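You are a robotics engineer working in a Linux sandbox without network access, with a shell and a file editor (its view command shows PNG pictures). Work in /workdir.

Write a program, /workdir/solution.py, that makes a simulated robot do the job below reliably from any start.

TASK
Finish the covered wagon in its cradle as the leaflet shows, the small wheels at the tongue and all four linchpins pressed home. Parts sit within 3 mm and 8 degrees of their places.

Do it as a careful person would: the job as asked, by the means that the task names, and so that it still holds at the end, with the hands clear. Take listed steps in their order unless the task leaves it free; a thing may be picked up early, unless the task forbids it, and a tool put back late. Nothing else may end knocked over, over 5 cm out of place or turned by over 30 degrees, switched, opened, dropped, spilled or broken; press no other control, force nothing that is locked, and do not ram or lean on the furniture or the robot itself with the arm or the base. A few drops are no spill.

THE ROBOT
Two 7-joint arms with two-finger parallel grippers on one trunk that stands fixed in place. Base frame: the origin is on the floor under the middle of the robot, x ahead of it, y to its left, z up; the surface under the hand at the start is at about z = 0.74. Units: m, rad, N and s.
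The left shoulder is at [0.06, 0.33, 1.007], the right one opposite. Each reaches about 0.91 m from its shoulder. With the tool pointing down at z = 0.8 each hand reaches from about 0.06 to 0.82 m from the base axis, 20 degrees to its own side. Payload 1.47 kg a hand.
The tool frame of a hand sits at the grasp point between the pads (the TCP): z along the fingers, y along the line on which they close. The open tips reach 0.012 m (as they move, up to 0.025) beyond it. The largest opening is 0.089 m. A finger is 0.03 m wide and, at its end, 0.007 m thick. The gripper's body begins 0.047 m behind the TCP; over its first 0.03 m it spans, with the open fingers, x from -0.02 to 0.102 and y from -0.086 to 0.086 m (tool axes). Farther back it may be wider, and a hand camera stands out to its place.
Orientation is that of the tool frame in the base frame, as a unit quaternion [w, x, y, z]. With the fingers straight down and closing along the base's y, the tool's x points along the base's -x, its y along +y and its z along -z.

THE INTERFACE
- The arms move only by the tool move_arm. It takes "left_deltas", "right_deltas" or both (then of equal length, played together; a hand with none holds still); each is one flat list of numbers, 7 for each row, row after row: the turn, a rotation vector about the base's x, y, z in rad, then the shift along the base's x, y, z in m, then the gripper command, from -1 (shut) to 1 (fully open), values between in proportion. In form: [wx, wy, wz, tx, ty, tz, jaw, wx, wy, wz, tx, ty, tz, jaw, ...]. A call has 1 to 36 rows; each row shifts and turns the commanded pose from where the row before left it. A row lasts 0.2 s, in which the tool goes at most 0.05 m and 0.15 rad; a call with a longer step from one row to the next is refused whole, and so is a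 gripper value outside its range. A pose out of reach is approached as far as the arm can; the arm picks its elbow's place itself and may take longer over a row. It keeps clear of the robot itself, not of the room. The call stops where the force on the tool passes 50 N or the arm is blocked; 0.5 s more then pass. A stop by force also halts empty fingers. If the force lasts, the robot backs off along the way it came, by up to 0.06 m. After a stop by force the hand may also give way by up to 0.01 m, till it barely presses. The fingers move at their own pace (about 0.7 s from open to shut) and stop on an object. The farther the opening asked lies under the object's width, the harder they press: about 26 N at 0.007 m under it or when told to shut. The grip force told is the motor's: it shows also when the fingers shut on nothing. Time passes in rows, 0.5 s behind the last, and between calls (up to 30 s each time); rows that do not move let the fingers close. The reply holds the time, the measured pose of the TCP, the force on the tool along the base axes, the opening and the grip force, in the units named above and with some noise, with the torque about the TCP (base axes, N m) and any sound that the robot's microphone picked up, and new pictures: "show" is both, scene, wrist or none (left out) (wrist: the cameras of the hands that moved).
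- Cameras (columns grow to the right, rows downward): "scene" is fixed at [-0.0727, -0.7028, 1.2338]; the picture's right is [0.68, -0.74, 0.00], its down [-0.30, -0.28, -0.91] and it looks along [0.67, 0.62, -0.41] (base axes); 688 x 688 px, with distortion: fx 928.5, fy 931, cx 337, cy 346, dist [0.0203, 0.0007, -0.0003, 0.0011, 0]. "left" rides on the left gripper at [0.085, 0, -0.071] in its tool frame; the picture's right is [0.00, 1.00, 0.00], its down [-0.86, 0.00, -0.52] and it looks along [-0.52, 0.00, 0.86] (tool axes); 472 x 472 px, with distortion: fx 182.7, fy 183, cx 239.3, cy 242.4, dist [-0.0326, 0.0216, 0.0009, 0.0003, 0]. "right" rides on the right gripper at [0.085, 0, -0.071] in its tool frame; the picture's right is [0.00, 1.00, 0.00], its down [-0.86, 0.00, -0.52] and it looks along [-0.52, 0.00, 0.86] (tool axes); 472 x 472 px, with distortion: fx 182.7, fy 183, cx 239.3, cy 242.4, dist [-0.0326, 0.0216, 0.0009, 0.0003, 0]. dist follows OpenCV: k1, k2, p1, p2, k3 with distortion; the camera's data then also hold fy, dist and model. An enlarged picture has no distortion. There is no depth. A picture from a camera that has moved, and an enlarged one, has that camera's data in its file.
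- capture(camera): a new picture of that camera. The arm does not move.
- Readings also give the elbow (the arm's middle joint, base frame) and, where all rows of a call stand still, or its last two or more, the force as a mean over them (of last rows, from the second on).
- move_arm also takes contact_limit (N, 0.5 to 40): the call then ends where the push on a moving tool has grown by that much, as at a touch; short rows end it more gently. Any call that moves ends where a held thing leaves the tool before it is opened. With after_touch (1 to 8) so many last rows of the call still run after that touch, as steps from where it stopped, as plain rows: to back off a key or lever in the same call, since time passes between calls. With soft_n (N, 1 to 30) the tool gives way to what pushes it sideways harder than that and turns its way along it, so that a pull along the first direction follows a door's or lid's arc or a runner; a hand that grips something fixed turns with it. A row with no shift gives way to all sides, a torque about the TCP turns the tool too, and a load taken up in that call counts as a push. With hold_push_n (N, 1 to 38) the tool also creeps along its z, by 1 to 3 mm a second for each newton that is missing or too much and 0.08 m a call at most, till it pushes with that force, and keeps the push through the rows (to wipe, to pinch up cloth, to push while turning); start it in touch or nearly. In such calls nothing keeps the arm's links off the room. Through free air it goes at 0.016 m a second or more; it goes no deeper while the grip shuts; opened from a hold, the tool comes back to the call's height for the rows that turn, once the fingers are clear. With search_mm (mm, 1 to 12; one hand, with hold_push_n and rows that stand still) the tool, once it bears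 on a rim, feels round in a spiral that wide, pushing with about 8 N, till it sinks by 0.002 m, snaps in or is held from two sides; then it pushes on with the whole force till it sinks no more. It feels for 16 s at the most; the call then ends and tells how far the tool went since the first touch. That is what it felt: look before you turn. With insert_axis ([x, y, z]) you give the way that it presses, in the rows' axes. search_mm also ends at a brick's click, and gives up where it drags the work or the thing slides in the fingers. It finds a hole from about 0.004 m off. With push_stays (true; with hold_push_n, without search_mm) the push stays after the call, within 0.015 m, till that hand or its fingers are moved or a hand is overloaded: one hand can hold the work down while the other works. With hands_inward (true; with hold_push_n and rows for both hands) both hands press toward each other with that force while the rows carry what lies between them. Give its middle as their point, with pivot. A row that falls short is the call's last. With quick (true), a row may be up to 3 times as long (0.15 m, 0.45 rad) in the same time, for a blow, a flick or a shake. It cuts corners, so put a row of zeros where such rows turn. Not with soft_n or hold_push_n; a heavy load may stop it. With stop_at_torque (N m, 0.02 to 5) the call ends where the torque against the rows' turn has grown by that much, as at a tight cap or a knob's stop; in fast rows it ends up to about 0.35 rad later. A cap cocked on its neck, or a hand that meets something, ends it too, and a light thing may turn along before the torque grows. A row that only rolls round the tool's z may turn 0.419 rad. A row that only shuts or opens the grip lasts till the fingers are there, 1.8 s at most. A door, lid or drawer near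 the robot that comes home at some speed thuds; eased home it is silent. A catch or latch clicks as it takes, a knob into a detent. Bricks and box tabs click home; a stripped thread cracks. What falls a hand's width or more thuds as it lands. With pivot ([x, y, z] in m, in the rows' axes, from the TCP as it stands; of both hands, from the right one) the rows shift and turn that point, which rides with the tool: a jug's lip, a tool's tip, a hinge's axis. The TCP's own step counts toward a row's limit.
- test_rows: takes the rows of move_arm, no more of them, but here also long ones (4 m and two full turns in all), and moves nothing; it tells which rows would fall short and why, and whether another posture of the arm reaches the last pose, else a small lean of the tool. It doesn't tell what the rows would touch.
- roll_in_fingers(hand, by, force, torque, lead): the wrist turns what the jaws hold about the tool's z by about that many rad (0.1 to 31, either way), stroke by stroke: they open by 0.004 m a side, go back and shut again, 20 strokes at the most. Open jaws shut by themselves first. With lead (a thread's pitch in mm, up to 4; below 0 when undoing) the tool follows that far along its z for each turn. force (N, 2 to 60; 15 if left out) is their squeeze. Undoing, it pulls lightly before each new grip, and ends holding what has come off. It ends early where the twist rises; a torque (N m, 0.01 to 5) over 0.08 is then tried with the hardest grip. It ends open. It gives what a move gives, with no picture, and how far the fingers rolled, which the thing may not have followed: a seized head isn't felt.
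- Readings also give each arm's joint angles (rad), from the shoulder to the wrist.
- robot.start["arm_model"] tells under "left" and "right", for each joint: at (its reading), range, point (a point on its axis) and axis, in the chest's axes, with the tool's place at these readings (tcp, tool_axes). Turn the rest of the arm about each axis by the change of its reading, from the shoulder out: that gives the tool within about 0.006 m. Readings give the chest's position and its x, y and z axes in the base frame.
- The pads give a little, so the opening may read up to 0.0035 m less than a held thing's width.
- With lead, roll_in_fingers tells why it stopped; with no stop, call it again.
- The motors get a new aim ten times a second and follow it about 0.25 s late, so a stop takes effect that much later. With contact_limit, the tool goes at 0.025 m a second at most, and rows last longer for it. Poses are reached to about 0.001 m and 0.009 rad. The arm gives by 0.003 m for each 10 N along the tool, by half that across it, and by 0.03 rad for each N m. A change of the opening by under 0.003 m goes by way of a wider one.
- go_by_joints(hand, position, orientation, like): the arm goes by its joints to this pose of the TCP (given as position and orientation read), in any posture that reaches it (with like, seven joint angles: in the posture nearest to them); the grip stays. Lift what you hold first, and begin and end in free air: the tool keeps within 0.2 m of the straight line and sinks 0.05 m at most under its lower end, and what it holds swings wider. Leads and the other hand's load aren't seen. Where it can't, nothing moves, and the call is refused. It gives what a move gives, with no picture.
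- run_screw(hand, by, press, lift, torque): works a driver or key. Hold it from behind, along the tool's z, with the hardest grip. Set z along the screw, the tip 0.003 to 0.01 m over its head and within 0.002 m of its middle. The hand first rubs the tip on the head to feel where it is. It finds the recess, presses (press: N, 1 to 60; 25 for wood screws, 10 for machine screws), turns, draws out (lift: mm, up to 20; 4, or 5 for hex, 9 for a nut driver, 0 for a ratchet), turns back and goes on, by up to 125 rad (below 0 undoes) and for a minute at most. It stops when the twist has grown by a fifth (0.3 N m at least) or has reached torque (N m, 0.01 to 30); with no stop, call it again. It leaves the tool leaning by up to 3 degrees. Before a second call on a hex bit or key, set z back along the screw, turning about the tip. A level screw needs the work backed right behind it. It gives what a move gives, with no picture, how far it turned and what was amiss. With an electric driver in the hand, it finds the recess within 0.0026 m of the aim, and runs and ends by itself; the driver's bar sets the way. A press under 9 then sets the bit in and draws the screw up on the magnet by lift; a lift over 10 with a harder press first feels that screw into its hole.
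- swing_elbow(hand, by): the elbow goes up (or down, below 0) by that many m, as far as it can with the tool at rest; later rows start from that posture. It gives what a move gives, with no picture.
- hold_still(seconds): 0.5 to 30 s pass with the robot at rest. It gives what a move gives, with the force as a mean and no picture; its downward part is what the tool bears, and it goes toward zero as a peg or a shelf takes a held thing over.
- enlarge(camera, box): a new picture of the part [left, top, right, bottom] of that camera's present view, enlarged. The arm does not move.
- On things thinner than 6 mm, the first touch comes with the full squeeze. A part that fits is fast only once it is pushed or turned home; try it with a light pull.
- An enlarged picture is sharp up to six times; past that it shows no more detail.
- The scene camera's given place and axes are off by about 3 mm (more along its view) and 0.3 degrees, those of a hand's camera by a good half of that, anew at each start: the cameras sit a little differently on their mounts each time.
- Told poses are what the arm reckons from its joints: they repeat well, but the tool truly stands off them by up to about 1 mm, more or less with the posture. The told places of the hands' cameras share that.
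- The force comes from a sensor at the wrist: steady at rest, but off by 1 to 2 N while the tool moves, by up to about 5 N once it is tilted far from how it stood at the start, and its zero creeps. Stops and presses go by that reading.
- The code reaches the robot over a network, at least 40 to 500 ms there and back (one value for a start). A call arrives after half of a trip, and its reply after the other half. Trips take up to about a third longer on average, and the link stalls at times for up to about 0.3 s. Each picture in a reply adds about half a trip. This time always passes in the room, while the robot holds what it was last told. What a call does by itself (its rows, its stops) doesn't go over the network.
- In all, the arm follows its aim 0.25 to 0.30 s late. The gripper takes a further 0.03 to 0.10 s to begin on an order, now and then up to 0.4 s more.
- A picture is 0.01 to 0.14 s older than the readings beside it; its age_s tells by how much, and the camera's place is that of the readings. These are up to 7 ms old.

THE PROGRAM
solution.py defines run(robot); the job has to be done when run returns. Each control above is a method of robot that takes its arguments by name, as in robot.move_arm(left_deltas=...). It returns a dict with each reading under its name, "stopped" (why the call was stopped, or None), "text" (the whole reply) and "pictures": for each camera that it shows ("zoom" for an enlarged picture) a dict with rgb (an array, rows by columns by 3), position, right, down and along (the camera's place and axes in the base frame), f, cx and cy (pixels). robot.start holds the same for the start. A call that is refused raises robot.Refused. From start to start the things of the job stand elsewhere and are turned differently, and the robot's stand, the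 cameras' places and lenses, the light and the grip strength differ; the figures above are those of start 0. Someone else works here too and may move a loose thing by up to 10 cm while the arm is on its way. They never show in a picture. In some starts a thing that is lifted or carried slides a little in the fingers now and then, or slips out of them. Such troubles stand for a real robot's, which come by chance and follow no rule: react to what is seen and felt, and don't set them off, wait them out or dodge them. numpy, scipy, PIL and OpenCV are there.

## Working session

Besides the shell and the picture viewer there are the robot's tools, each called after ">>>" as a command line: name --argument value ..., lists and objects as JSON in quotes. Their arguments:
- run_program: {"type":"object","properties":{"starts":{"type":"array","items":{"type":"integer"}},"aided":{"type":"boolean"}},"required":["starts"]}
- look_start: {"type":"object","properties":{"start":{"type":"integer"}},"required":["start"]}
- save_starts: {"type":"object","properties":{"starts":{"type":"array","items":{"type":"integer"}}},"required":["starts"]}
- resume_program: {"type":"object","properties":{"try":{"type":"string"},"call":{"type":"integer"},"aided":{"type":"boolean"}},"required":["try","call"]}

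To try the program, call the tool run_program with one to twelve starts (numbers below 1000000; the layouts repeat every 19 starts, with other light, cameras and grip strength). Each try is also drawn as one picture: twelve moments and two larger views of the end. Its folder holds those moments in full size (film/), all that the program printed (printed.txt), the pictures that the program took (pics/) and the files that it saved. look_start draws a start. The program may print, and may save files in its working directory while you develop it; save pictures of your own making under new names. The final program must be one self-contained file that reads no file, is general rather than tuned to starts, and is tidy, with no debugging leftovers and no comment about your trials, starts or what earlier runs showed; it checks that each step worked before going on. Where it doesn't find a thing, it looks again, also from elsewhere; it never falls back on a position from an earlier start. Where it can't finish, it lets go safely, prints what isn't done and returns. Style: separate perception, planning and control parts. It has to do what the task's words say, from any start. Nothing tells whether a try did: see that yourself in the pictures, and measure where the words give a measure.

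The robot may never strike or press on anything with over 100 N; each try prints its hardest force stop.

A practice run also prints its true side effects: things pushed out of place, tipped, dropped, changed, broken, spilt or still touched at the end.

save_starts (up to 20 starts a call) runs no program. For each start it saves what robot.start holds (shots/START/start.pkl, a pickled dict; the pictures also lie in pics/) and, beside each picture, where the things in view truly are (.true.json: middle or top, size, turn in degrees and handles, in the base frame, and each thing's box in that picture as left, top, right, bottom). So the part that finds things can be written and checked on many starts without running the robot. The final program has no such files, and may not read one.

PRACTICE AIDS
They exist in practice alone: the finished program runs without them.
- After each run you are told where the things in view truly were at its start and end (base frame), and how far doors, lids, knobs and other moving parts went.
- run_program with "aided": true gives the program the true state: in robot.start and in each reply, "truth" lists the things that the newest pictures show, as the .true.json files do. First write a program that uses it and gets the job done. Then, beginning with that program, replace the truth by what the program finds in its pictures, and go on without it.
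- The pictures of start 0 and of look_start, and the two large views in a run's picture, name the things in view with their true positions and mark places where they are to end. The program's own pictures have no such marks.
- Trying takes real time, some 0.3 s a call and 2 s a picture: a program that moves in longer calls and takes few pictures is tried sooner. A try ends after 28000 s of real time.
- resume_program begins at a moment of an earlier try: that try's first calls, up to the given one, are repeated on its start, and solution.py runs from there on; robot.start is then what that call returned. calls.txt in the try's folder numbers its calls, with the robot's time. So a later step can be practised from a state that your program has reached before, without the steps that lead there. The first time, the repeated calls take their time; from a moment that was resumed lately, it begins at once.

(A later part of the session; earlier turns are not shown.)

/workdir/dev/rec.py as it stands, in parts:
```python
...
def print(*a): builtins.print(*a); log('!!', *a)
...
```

>>> run_program --starts '[116,118,119,120,122]'

```text
start 116: the program ran to its end; ended at 1028 s after 635 calls; force stops 0; side effects: none; picture: runs/024_start116/film.png
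truly, at the start (base frame, m): small wagon wheel middle [0.387, 0.205, 0.772], turned -6.0 degrees; large wagon wheel middle [0.476, 0.194, 0.777], turned 172.0 degrees; water barrel middle [0.44, 0.314, 0.763], turned -116.0 degrees; wagon seat middle [0.34, 0.114, 0.758], turned 177.0 degrees; small wagon wheel middle [0.397, -0.178, 0.772], turned -3.0 degrees; large wagon wheel middle [0.487, -0.18, 0.777], turned 179.0 degrees; water barrel middle [0.335, -0.118, 0.754], turned 34.0 degrees; wagon hood middle [0.282, -0.291, 0.77], turned -148.0 degrees; linchpin middle [0.317, 0.209, 0.753], turned 123.0 degrees; linchpin middle [0.444, 0.229, 0.762], turned -63.0 degrees; linchpin middle [0.315, -0.203, 0.753], turned -110.0 degrees; linchpin middle [0.466, -0.205, 0.762], turned -178.0 degrees; wagon body middle [0.439, 0.015, 0.803], turned -90.0 degrees; wagon cradle middle [0.45, 0.015, 0.781], turned -90.0 degrees; hood and wheel board middle [0.443, -0.249, 0.753], turned -91.0 degrees; wagon leaflet middle [0.699, 0.004, 0.873], turned -80.0 degrees
truly, at the end (base frame, m): small wagon wheel middle [0.401, 0.054, 0.784], turned 177.0 degrees; large wagon wheel middle [0.496, -0.023, 0.789], turned 0.0 degrees; water barrel middle [0.533, 0.029, 0.822], turned -146.0 degrees; wagon seat middle [0.387, 0.015, 0.826], turned -89.0 degrees; small wagon wheel middle [0.4, -0.023, 0.784], turned 2.0 degrees; large wagon wheel middle [0.496, 0.054, 0.789], turned 0.0 degrees; water barrel middle [0.533, 0.002, 0.822], turned 6.0 degrees; wagon hood middle [0.457, 0.015, 0.851], turned -90.0 degrees; linchpin middle [0.495, 0.069, 0.795], turned 123.0 degrees; linchpin middle [0.401, -0.038, 0.79], turned -78.0 degrees; linchpin middle [0.496, -0.038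, 0.795], turned -96.0 degrees; linchpin middle [0.401, 0.069, 0.79], turned 150.0 degrees

start 118: the program ran to its end; ended at 981 s after 686 calls; force stops 0; side effects: none; picture: runs/024_start118/film.png
truly, at the start (base frame, m): small wagon wheel middle [0.387, 0.132, 0.772], turned 2.0 degrees; large wagon wheel middle [0.477, 0.132, 0.777], turned 180.0 degrees; water barrel middle [0.507, 0.064, 0.754], turned 87.0 degrees; wagon seat middle [0.3, 0.311, 0.753], turned 77.0 degrees; small wagon wheel middle [0.397, -0.181, 0.772], turned 4.0 degrees; large wagon wheel middle [0.487, -0.173, 0.777], turned -175.0 degrees; water barrel middle [0.431, -0.321, 0.763], turned 116.0 degrees; wagon hood middle [0.279, -0.392, 0.77], turned 117.0 degrees; linchpin middle [0.377, 0.192, 0.762], turned -111.0 degrees; linchpin middle [0.497, 0.171, 0.762], turned 178.0 degrees; linchpin middle [0.417, -0.269, 0.762], turned -104.0 degrees; linchpin middle [0.525, -0.322, 0.762], turned 145.0 degrees; wagon body middle [0.439, -0.035, 0.803], turned -90.0 degrees; wagon cradle middle [0.45, -0.035, 0.781], turned -90.0 degrees; seat and wheel board middle [0.435, 0.202, 0.753], turned -90.0 degrees; hood and wheel board middle [0.451, -0.246, 0.753], turned -85.0 degrees
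truly, at the end (base frame, m): small wagon wheel middle [0.399, -0.073, 0.784], turned 180.0 degrees; large wagon wheel middle [0.495, 0.005, 0.789], turned -180.0 degrees; water barrel middle [0.532, -0.049, 0.822], turned 133.0 degrees; wagon seat middle [0.386, -0.034, 0.826], turned -90.0 degrees; small wagon wheel middle [0.4, 0.003, 0.784], turned 0.0 degrees; large wagon wheel middle [0.494, -0.073, 0.789], turned 179.0 degrees; water barrel middle [0.531, -0.021, 0.822], turned -94.0 degrees; wagon hood middle [0.456, -0.035, 0.851], turned 90.0 degrees; linchpin middle [0.4, 0.019, 0.79], turned 145.0 degrees; linchpin middle [0.495, 0.019, 0.795], turned -33.0 degrees; linchpin middle [0.494, -0.088, 0.795], turned -133.0 degrees; linchpin middle [0.399, -0.088, 0.79], turned -65.0 degrees
truly, parts that move: mitre lock knob turns from 0 (shut) to 120 (open) degrees: -0 at the start, -0 to -0 on the way, -0 at the end; mitre gauge head turns from 0 (shut) to 60 (open) degrees: -0 at the start, -0 to -0 on the way, -0 at the end

start 119: the program ran to its end; ended at 902 s after 651 calls; force stops 0; side effects: none; picture: runs/024_start119/film.png
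truly, at the start (base frame, m): small wagon wheel middle [0.382, 0.09, 0.772], turned 2.0 degrees; large wagon wheel middle [0.472, 0.09, 0.777], turned 179.0 degrees; water barrel middle [0.595, 0.294, 0.754], turned -102.0 degrees; wagon seat middle [0.272, -0.052, 0.758], turned -145.0 degrees; small wagon wheel middle [0.393, -0.28, 0.772], turned -12.0 degrees; large wagon wheel middle [0.48, -0.302, 0.777], turned 165.0 degrees; water barrel middle [0.357, -0.315, 0.763], turned 179.0 degrees; wagon hood middle [0.52, -0.474, 0.776], turned 42.0 degrees; linchpin middle [0.324, 0.219, 0.753], turned -111.0 degrees; linchpin middle [0.417, 0.224, 0.762], turned 90.0 degrees; linchpin middle [0.406, -0.312, 0.762], turned 19.0 degrees; linchpin middle [0.521, -0.349, 0.762], turned 11.0 degrees; wagon body middle [0.439, -0.085, 0.803], turned -90.0 degrees; wagon cradle middle [0.45, -0.085, 0.781], turned -90.0 degrees; hood and wheel board middle [0.422, -0.359, 0.753], turned -104.0 degrees; seat and wheel board middle [0.43, 0.16, 0.753], turned -90.0 degrees
truly, at the end (base frame, m): small wagon wheel middle [0.4, -0.124, 0.784], turned 0.0 degrees; large wagon wheel middle [0.495, -0.124, 0.789], turned -1.0 degrees; water barrel middle [0.532, -0.072, 0.822], turned 77.0 degrees; wagon seat middle [0.387, -0.085, 0.826], turned -90.0 degrees; small wagon wheel middle [0.4, -0.046, 0.784], turned 180.0 degrees; large wagon wheel middle [0.495, -0.047, 0.789], turned 180.0 degrees; water barrel middle [0.532, -0.1, 0.822], turned -105.0 degrees; wagon hood middle [0.456, -0.085, 0.851], turned 90.0 degrees; linchpin middle [0.495, -0.139, 0.795], turned -143.0 degrees; linchpin middle [0.4, -0.031, 0.79], turned 165.0 degrees; linchpin middle [0.495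, -0.032, 0.795], turned 78.0 degrees; linchpin middle [0.4, -0.138, 0.79], turned -171.0 degrees
truly, parts that move: mitre lock knob turns from 0 (shut) to 120 (open) degrees: -0 at the start, -0 to -0 on the way, -0 at the end; mitre gauge head turns from 0 (shut) to 60 (open) degrees: -0 at the start, -0 to -0 on the way, -0 at the end

start 120: the program ran to its end; ended at 1154 s after 793 calls; force stops 0; side effects: none; picture: runs/024_start120/film.png
truly, at the start (base frame, m): small wagon wheel middle [0.433, 0.186, 0.772], turned -3.0 degrees; large wagon wheel middle [0.523, 0.179, 0.777], turned 175.0 degrees; water barrel middle [0.452, 0.294, 0.763], turned 176.0 degrees; wagon seat middle [0.45, 0.451, 0.758], turned -51.0 degrees; small wagon wheel middle [0.432, -0.16, 0.772], turned -2.0 degrees; large wagon wheel middle [0.522, -0.16, 0.777], turned -179.0 degrees; water barrel middle [0.643, -0.243, 0.754], turned 173.0 degrees; wagon hood middle [0.442, -0.399, 0.77], turned 82.0 degrees; linchpin middle [0.481, 0.315, 0.755], turned 1.0 degrees; linchpin middle [0.588, 0.267, 0.753], turned 157.0 degrees; linchpin middle [0.407, -0.228, 0.762], turned -105.0 degrees; linchpin middle [0.559, -0.193, 0.762], turned -88.0 degrees; wagon body middle [0.489, 0.015, 0.803], turned -90.0 degrees; wagon cradle middle [0.5, 0.015, 0.781], turned -90.0 degrees; hood and wheel board middle [0.48, -0.23, 0.753], turned -90.0 degrees; wagon leaflet middle [0.77, 0.05, 0.873], turned -96.0 degrees
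truly, at the end (base frame, m): small wagon wheel middle [0.45, -0.022, 0.784], turned 179.0 degrees; large wagon wheel middle [0.545, -0.024, 0.789], turned -1.0 degrees; water barrel middle [0.583, 0.028, 0.822], turned -78.0 degrees; wagon seat middle [0.437, 0.016, 0.826], turned -90.0 degrees; small wagon wheel middle [0.451, 0.054, 0.784], turned 179.0 degrees; large wagon wheel middle [0.546, 0.053, 0.789], turned 180.0 degrees; water barrel middle [0.582, 0.0, 0.822], turned 67.0 degrees; wagon hood middle [0.507, 0.015, 0.851], turned 89.0 degrees; linchpin middle [0.546, 0.068, 0.795], turned 23.0 degrees; linchpin middle [0.451, 0.069, 0.79], turned -127.0 degrees; linchpin middle [0.545, -0.039, 0.795], turned 45.0 degrees; linchpin middle [0.45, -0.038, 0.79], turned 166.0 degrees
right rear linchpin: the linchpin slipped out of the fingers

start 122: the program ran to its end; ended at 1042 s after 699 calls; force stops 0; side effects: none; picture: runs/024_start122/film.png
truly, at the start (base frame, m): small wagon wheel middle [0.582, 0.14, 0.772], turned 2.0 degrees; large wagon wheel middle [0.672, 0.14, 0.777], turned 179.0 degrees; water barrel middle [0.55, 0.36, 0.754], turned 174.0 degrees; wagon seat middle [0.472, 0.039, 0.758], turned -45.0 degrees; small wagon wheel middle [0.582, -0.21, 0.772], turned 5.0 degrees; large wagon wheel middle [0.672, -0.21, 0.777], turned 179.0 degrees; water barrel middle [0.63, -0.156, 0.754], turned 169.0 degrees; wagon hood middle [0.678, -0.392, 0.777], turned 136.0 degrees; linchpin middle [0.532, 0.232, 0.753], turned -142.0 degrees; linchpin middle [0.658, 0.198, 0.765], turned -90.0 degrees; linchpin middle [0.626, -0.311, 0.762], turned 12.0 degrees; linchpin middle [0.767, -0.275, 0.753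], turned -112.0 degrees; seat and wheel board middle [0.63, 0.21, 0.753], turned -90.0 degrees; wagon body middle [0.639, -0.035, 0.803], turned -90.0 degrees; wagon cradle middle [0.65, -0.035, 0.781], turned -90.0 degrees; hood and wheel board middle [0.63, -0.28, 0.753], turned -90.0 degrees
truly, at the end (base frame, m): small wagon wheel middle [0.6, 0.003, 0.784], turned 1.0 degrees; large wagon wheel middle [0.694, 0.003, 0.789], turned -180.0 degrees; water barrel middle [0.732, -0.021, 0.822], turned -169.0 degrees; wagon seat middle [0.587, -0.036, 0.826], turned -90.0 degrees; small wagon wheel middle [0.6, -0.074, 0.784], turned 0.0 degrees; large wagon wheel middle [0.695, -0.073, 0.789], turned -180.0 degrees; water barrel middle [0.732, -0.049, 0.822], turned 80.0 degrees; wagon hood middle [0.656, -0.036, 0.851], turned 90.0 degrees; linchpin middle [0.599, 0.018, 0.79], turned -142.0 degrees; linchpin middle [0.694, 0.019, 0.795], turned -89.0 degrees; linchpin middle [0.6, -0.089, 0.79], turned 86.0 degrees; linchpin middle [0.695, -0.089, 0.795], turned -9.0 degrees
truly, parts that move: mitre gauge head turns from 0 (shut) to 60 (open) degrees: -0 at the start, -0 to -0 on the way, -0 at the end
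right barrel: the barrel slipped out of the fingers
```

```bash
cd /workdir; md5sum solution.py; for r in runs/024_*; do echo $r $(grep -c -i snap $r/calls.txt) "$(cat $r/printed.txt)"; done; head -5 runs/024_start116/calls.txt | cut -c1-200; ls runs/024_start116/film
```

```text
b9905ccef4c1392f29eee0f32c2718ea  solution.py
runs/024_start116 0 
runs/024_start118 0 
runs/024_start119 0 
runs/024_start120 0 right rear linchpin: the linchpin slipped out of the fingers
runs/024_start122 0 right barrel: the barrel slipped out of the fingers
1 2.0 s go_by_joints
2 3.9 s move_arm
3 5.7 s go_by_joints
4 6.8 s move_arm
5 7.1 s enlarge
00_0s.png
01_38s.png
02_67s.png
03_136s.png
04_197s.png
05_278s.png
06_344s.png
07_470s.png
08_644s.png
09_834s.png
10_926s.png
11_1028s.png
```

>>> run_program --starts '[124,125,126,127,128]'

```text
start 124: the program ran to its end; ended at 1163 s after 751 calls; force stops 0; side effects: none; picture: runs/025_start124/film.png
truly, at the start (base frame, m): small wagon wheel middle [0.515, 0.178, 0.772], turned 11.0 degrees; large wagon wheel middle [0.603, 0.194, 0.777], turned -170.0 degrees; water barrel middle [0.542, 0.112, 0.754], turned 176.0 degrees; wagon seat middle [0.447, 0.347, 0.765], turned 121.0 degrees; small wagon wheel middle [0.485, -0.154, 0.772], turned -2.0 degrees; large wagon wheel middle [0.575, -0.155, 0.777], turned -180.0 degrees; water barrel middle [0.368, -0.242, 0.754], turned -75.0 degrees; wagon hood middle [0.378, -0.119, 0.77], turned -36.0 degrees; linchpin middle [0.498, 0.306, 0.755], turned -177.0 degrees; linchpin middle [0.52, 0.312, 0.762], turned 24.0 degrees; linchpin middle [0.476, -0.251, 0.762], turned 143.0 degrees; linchpin middle [0.637, -0.193, 0.753], turned 36.0 degrees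; seat and wheel board middle [0.55, 0.255, 0.753], turned -80.0 degrees; wagon body middle [0.539, 0.015, 0.803], turned -90.0 degrees; wagon cradle middle [0.55, 0.015, 0.781], turned -90.0 degrees; hood and wheel board middle [0.532, -0.225, 0.753], turned -90.0 degrees
truly, at the end (base frame, m): small wagon wheel middle [0.5, -0.023, 0.784], turned -178.0 degrees; large wagon wheel middle [0.595, -0.023, 0.789], turned 180.0 degrees; water barrel middle [0.632, 0.001, 0.822], turned 100.0 degrees; wagon seat middle [0.486, 0.015, 0.826], turned -91.0 degrees; small wagon wheel middle [0.5, 0.054, 0.784], turned 180.0 degrees; large wagon wheel middle [0.595, 0.053, 0.789], turned 0.0 degrees; water barrel middle [0.632, 0.03, 0.822], turned 121.0 degrees; wagon hood middle [0.556, 0.015, 0.851], turned 90.0 degrees; linchpin middle [0.5, 0.069, 0.79], turned -101.0 degrees; linchpin middle [0.595, 0.069, 0.795], turned 119.0 degrees; linchpin middle [0.5, -0.038, 0.79], turned 113.0 degrees; linchpin middle [0.595, -0.038, 0.795], turned 9.0 degrees
right front linchpin: the linchpin slipped out of the fingers

start 125: the program ran to its end; ended at 1070 s after 655 calls; force stops 0; side effects: none; picture: runs/025_start125/film.png
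truly, at the start (base frame, m): small wagon wheel middle [0.383, 0.117, 0.772], turned -8.0 degrees; large wagon wheel middle [0.472, 0.103, 0.777], turned 171.0 degrees; water barrel middle [0.257, -0.052, 0.754], turned 134.0 degrees; wagon seat middle [0.384, 0.233, 0.767], turned -164.0 degrees; small wagon wheel middle [0.382, -0.21, 0.772], turned -2.0 degrees; large wagon wheel middle [0.472, -0.21, 0.777], turned -179.0 degrees; water barrel middle [0.368, -0.261, 0.763], turned 179.0 degrees; wagon hood middle [0.644, -0.329, 0.77], turned 164.0 degrees; linchpin middle [0.439, 0.268, 0.762], turned 153.0 degrees; linchpin middle [0.518, 0.218, 0.762], turned -176.0 degrees; linchpin middle [0.316, -0.269, 0.753], turned 25.0 degrees; linchpin middle [0.478, -0.24, 0.755], turned 1.0 degrees; wagon body middle [0.439, -0.035, 0.803], turned -90.0 degrees; seat and wheel board middle [0.442, 0.178, 0.753], turned -99.0 degrees; wagon cradle middle [0.45, -0.035, 0.781], turned -90.0 degrees; hood and wheel board middle [0.43, -0.28, 0.753], turned -90.0 degrees
truly, at the end (base frame, m): small wagon wheel middle [0.4, -0.074, 0.784], turned 180.0 degrees; large wagon wheel middle [0.494, -0.074, 0.789], turned 180.0 degrees; water barrel middle [0.531, -0.05, 0.822], turned 165.0 degrees; wagon seat middle [0.386, -0.035, 0.826], turned -91.0 degrees; small wagon wheel middle [0.4, 0.003, 0.784], turned 0.0 degrees; large wagon wheel middle [0.495, 0.003, 0.789], turned 180.0 degrees; water barrel middle [0.532, -0.022, 0.822], turned 119.0 degrees; wagon hood middle [0.456, -0.035, 0.851], turned -90.0 degrees; linchpin middle [0.399, -0.089, 0.79], turned 16.0 degrees; linchpin middle [0.494, -0.089, 0.795], turned 49.0 degrees; linchpin middle [0.4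, 0.018, 0.79], turned 170.0 degrees; linchpin middle [0.495, 0.018, 0.795], turned 109.0 degrees
truly, parts that move: mitre lock knob turns from 0 (shut) to 120 (open) degrees: -0 at the start, -0 to -0 on the way, -0 at the end; mitre gauge head turns from 0 (shut) to 60 (open) degrees: -0 at the start, -0 to -0 on the way, -0 at the end

start 126: the program ran to its end; ended at 1028 s after 704 calls; force stops 0; side effects: none; picture: runs/025_start126/film.png
truly, at the start (base frame, m): small wagon wheel middle [0.532, 0.09, 0.772], turned 2.0 degrees; large wagon wheel middle [0.622, 0.09, 0.777], turned 180.0 degrees; water barrel middle [0.441, 0.222, 0.754], turned -9.0 degrees; wagon seat middle [0.721, 0.083, 0.758], turned -135.0 degrees; small wagon wheel middle [0.532, -0.26, 0.772], turned 2.0 degrees; large wagon wheel middle [0.622, -0.26, 0.777], turned 179.0 degrees; water barrel middle [0.436, -0.21, 0.754], turned 146.0 degrees; wagon hood middle [0.504, -0.469, 0.775], turned -14.0 degrees; linchpin middle [0.509, 0.194, 0.762], turned 124.0 degrees; linchpin middle [0.674, 0.21, 0.762], turned 82.0 degrees; linchpin middle [0.436, -0.287, 0.753], turned -155.0 degrees; linchpin middle [0.608, -0.318, 0.765], turned -90.0 degrees; wagon body middle [0.589, -0.085, 0.803], turned -90.0 degrees; seat and wheel board middle [0.58, 0.16, 0.753], turned -90.0 degrees; wagon cradle middle [0.6, -0.085, 0.781], turned -90.0 degrees
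truly, at the end (base frame, m): small wagon wheel middle [0.549, -0.047, 0.784], turned 1.0 degrees; large wagon wheel middle [0.645, -0.046, 0.789], turned 1.0 degrees; water barrel middle [0.682, -0.098, 0.822], turned -35.0 degrees; wagon seat middle [0.537, -0.085, 0.826], turned -89.0 degrees; small wagon wheel middle [0.55, -0.124, 0.784], turned 1.0 degrees; large wagon wheel middle [0.645, -0.123, 0.789], turned -179.0 degrees; water barrel middle [0.682, -0.07, 0.822], turned 101.0 degrees; wagon hood middle [0.606, -0.084, 0.851], turned 91.0 degrees; linchpin middle [0.645, -0.138, 0.795], turned -10.0 degrees; linchpin middle [0.549, -0.032, 0.79], turned 98.0 degrees; linchpin middle [0.55, -0.139, 0.79], turned 174.0 degrees; linchpin middle [0.644, -0.031, 0.796], turned -12.0 degrees

start 127: the program ran to its end; ended at 1132 s after 816 calls; force stops 0; side effects: none; picture: runs/025_start127/film.png
truly, at the start (base frame, m): small wagon wheel middle [0.432, 0.09, 0.772], turned 2.0 degrees; large wagon wheel middle [0.522, 0.09, 0.777], turned 180.0 degrees; water barrel middle [0.55, 0.183, 0.763], turned 179.0 degrees; wagon seat middle [0.455, 0.305, 0.758], turned -107.0 degrees; small wagon wheel middle [0.432, -0.26, 0.772], turned 6.0 degrees; large wagon wheel middle [0.522, -0.26, 0.777], turned 178.0 degrees; water barrel middle [0.321, -0.106, 0.754], turned -63.0 degrees; wagon hood middle [0.485, -0.42, 0.779], turned 77.0 degrees; linchpin middle [0.443, 0.124, 0.762], turned 39.0 degrees; linchpin middle [0.5, 0.125, 0.762], turned 179.0 degrees; linchpin middle [0.444, -0.337, 0.762], turned 69.0 degrees; linchpin middle [0.59, -0.396, 0.753], turned 9.0 degrees; seat and wheel board middle [0.48, 0.16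, 0.753], turned -90.0 degrees; wagon body middle [0.489, -0.085, 0.803], turned -90.0 degrees; wagon cradle middle [0.5, -0.085, 0.781], turned -90.0 degrees
truly, at the end (base frame, m): small wagon wheel middle [0.45, -0.124, 0.784], turned 0.0 degrees; large wagon wheel middle [0.545, -0.123, 0.789], turned 0.0 degrees; water barrel middle [0.582, -0.07, 0.822], turned 44.0 degrees; wagon seat middle [0.437, -0.085, 0.826], turned -90.0 degrees; small wagon wheel middle [0.45, -0.047, 0.784], turned -180.0 degrees; large wagon wheel middle [0.545, -0.046, 0.789], turned -180.0 degrees; water barrel middle [0.582, -0.099, 0.822], turned -13.0 degrees; wagon hood middle [0.506, -0.084, 0.851], turned 90.0 degrees; linchpin middle [0.45, -0.031, 0.79], turned 175.0 degrees; linchpin middle [0.545, -0.031, 0.795], turned -172.0 degrees; linchpin middle [0.545, -0.138, 0.795], turned 72.0 degrees; linchpin middle [0.45, -0.138, 0.79], turned -12.0 degrees
truly, parts that move: mitre lock knob turns from 0 (shut) to 120 (open) degrees: -0 at the start, -0 to -0 on the way, -0 at the end; mitre gauge head turns from 0 (shut) to 60 (open) degrees: -0 at the start, -0 to -0 on the way, -0 at the end
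right front linchpin: the linchpin slipped out of the fingers

start 128: the program ran to its end; ended at 1239 s after 774 calls; force stops 0; side effects: none; picture: runs/025_start128/film.png
truly, at the start (base frame, m): small wagon wheel middle [0.543, 0.085, 0.772], turned -1.0 degrees; large wagon wheel middle [0.633, 0.081, 0.777], turned 177.0 degrees; water barrel middle [0.732, 0.335, 0.754], turned -113.0 degrees; wagon seat middle [0.524, 0.32, 0.758], turned 72.0 degrees; small wagon wheel middle [0.532, -0.26, 0.772], turned -2.0 degrees; large wagon wheel middle [0.622, -0.26, 0.777], turned -180.0 degrees; water barrel middle [0.414, -0.126, 0.754], turned 16.0 degrees; wagon hood middle [0.573, -0.498, 0.77], turned -133.0 degrees; linchpin middle [0.493, 0.124, 0.753], turned 21.0 degrees; linchpin middle [0.652, 0.183, 0.762], turned -167.0 degrees; linchpin middle [0.578, -0.369, 0.762], turned 111.0 degrees; linchpin middle [0.673, -0.357, 0.762], turned -169.0 degrees; wagon body middle [0.589, -0.085, 0.803], turned -90.0 degrees; wagon cradle middle [0.6, -0.085, 0.781], turned -90.0 degrees; seat and wheel board middle [0.595, 0.153, 0.753], turned -93.0 degrees
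truly, at the end (base frame, m): small wagon wheel middle [0.55, -0.047, 0.784], turned -180.0 degrees; large wagon wheel middle [0.645, -0.047, 0.789], turned -179.0 degrees; water barrel middle [0.682, -0.07, 0.822], turned -120.0 degrees; wagon seat middle [0.537, -0.085, 0.826], turned -90.0 degrees; small wagon wheel middle [0.55, -0.123, 0.784], turned 1.0 degrees; large wagon wheel middle [0.645, -0.123, 0.789], turned 179.0 degrees; water barrel middle [0.681, -0.098, 0.822], turned 92.0 degrees; wagon hood middle [0.606, -0.085, 0.851], turned -90.0 degrees; linchpin middle [0.645, -0.031, 0.795], turned 99.0 degrees; linchpin middle [0.55, -0.031, 0.79], turned 165.0 degrees; linchpin middle [0.55, -0.138, 0.79], turned 23.0 degrees; linchpin middle [0.645, -0.138, 0.795], turned 101.0 degrees
truly, parts that move: mitre lock knob turns from 0 (shut) to 120 (open) degrees: -0 at the start, -0 to -0 on the way, -0 at the end; mitre gauge head turns from 0 (shut) to 60 (open) degrees: -0 at the start, -0 to -0 on the way, -0 at the end
right barrel: the barrel slipped out of the fingers
right barrel: the barrel is not where it was seen
```

```bash
cd /workdir/dev; cat > t_end.py <<'E'
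import numpy as np,itertools,glob,cv2
# cradle x,y ; small wheels, large wheels, barrels, seat, hood, pins (mm) ; wheel, seat and hood headings
D={116:((450,15),[(401,54,784),(400,-23,784),(496,-23,789),(496,54,789),(533,29,822),(533,2,822),(387,15,826),(457,15,851),(495,69,795),(401,-38,790),(496,-38,795),(401,69,790)],[177,0,2,0],[-89,-90]),
118:((450,-35),[(399,-73,784),(400,3,784),(495,5,789),(494,-73,789),(532,-49,822),(531,-21,822),(386,-34,826),(456,-35,851),(400,19,790),(495,19,795),(494,-88,795),(399,-88,790)],[180,-180,0,179],[-90,90]),
119:((450,-85),[(400,-124,784),(400,-46,784),(495,-124,789),(495,-47,789),(532,-72,822),(532,-100,822),(387,-85,826),(456,-85,851),(495,-139,795),(400,-31,790),(495,-32,795),(400,-138,790)],[0,-1,180,180],[-90,90]),
120:((500,15),[(450,-22,784),(451,54,784),(545,-24,789),(546,53,789),(583,28,822),(582,0,822),(437,16,826),(507,15,851),(546,68,795),(451,69,790),(545,-39,795),(450,-38,790)],[179,-1,179,180],[-90,89]),
122:((650,-35),[(600,3,784),(600,-74,784),(694,3,789),(695,-73,789),(732,-21,822),(732,-49,822),(587,-36,826),(656,-36,851),(599,18,790),(694,19,795),(600,-89,790),(695,-89,795)],[1,-180,0,-180],[-90,90]),
124:((550,15),[(500,-23,784),(500,54,784),(595,-23,789),(595,53,789),(632,1,822),(632,30,822),(486,15,826),(556,15,851),(500,69,790),(595,69,795),(500,-38,790),(595,-38,795)],[-178,180,180,0],[-91,90]),
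125:((450,-35),[(400,-74,784),(400,3,784),(494,-74,789),(495,3,789),(531,-50,822),(532,-22,822),(386,-35,826),(456,-35,851),(399,-89,790),(494,-89,795),(400,18,790),(495,18,795)],[180,180,0,180],[-91,-90]),
126:((600,-85),[(549,-47,784),(550,-124,784),(645,-46,789),(645,-123,789),(682,-98,822),(682,-70,822),(537,-85,826),(606,-84,851),(645,-138,795),(549,-32,790),(550,-139,790),(644,-31,796)],[1,1,1,-179],[-89,91]),
127:((500,-85),[(450,-124,784),(450,-47,784),(545,-123,789),(545,-46,789),(582,-70,822),(582,-99,822),(437,-85,826),(506,-84,851),(450,-31,790),(545,-31,795),(545,-138,795),(450,-138,790)],[0,0,-180,-180],[-90,90]),
128:((600,-85),[(550,-47,784),(550,-123,784),(645,-47,789),(645,-123,789),(682,-70,822),(681,-98,822),(537,-85,826),(606,-85,851),(645,-31,795),(550,-31,790),(550,-138,790),(645,-138,795)],[-180,-179,1,179],[-90,-90])}
S=lambda x,y,z:[(x,y,z),(x,-y,z)]
N=[S(-50,38,785)]*2+[S(45,38,790)]*2+[S(82,14,822)]*2+[[(-63.3,0,826)],[(6,0,851)]]+[S(-50,53.6,790.5)+S(45,53.6,795.5)]*4
for s,(c,P,w,h) in D.items():
    d=[min(np.linalg.norm(np.subtract(p,(*c,0))-q) for q in n) for p,n in zip(P,N)]
    a=[abs((x+90)%180-90) for x in w]+[abs(h[0]+90),abs(abs(h[1])-90)]
    print(s,'worst mm',round(max(d),1),'pins',round(max(d[8:]),1),'worst deg',max(a))
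ims=[]
for r in sorted(glob.glob('../runs/02[45]_*')):
    f=cv2.imread(r+'/film.png')[600:1000,120:520]; f=cv2.resize(f,(400,400)); cv2.putText(f,r[-3:],(6,26),0,0.9,(255,255,255),2); ims.append(f)
cv2.imwrite('/tmp/ends.png',np.vstack([np.hstack(ims[:5]),np.hstack(ims[5:])]))
E
python3 t_end.py; cd ..; md5sum solution.py runs/02[45]_*/solution.py | awk '{print $1}' | sort | uniq -c
```

```text
116 worst mm 1.7 pins 1.3 worst deg 3
118 worst mm 2.2 pins 1.3 worst deg 1
119 worst mm 1.4 pins 0.8 worst deg 1
120 worst mm 1.7 pins 1.3 worst deg 1
122 worst mm 1.4 pins 1.3 worst deg 1
124 worst mm 1.4 pins 0.8 worst deg 2
125 worst mm 1.7 pins 1.2 worst deg 1
126 worst mm 1.4 pins 1.3 worst deg 1
127 worst mm 1.4 pins 0.8 worst deg 0
128 worst mm 1.4 pins 0.8 worst deg 1
     11 b9905ccef4c1392f29eee0f32c2718ea
```

View /tmp/ends.png

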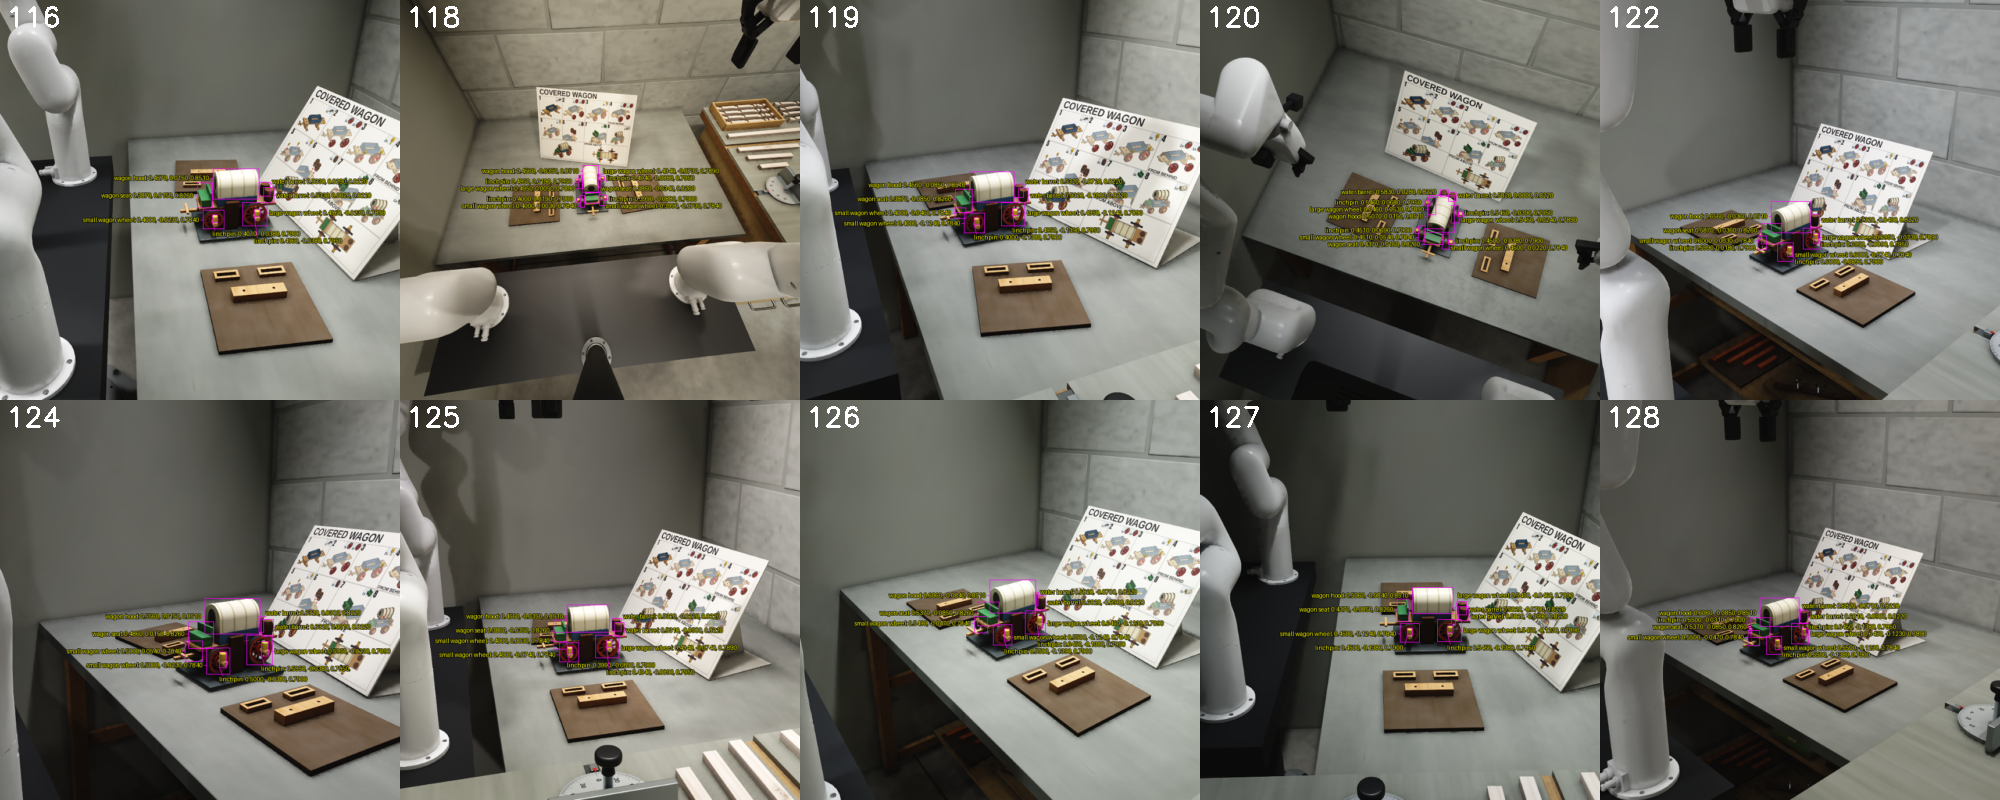

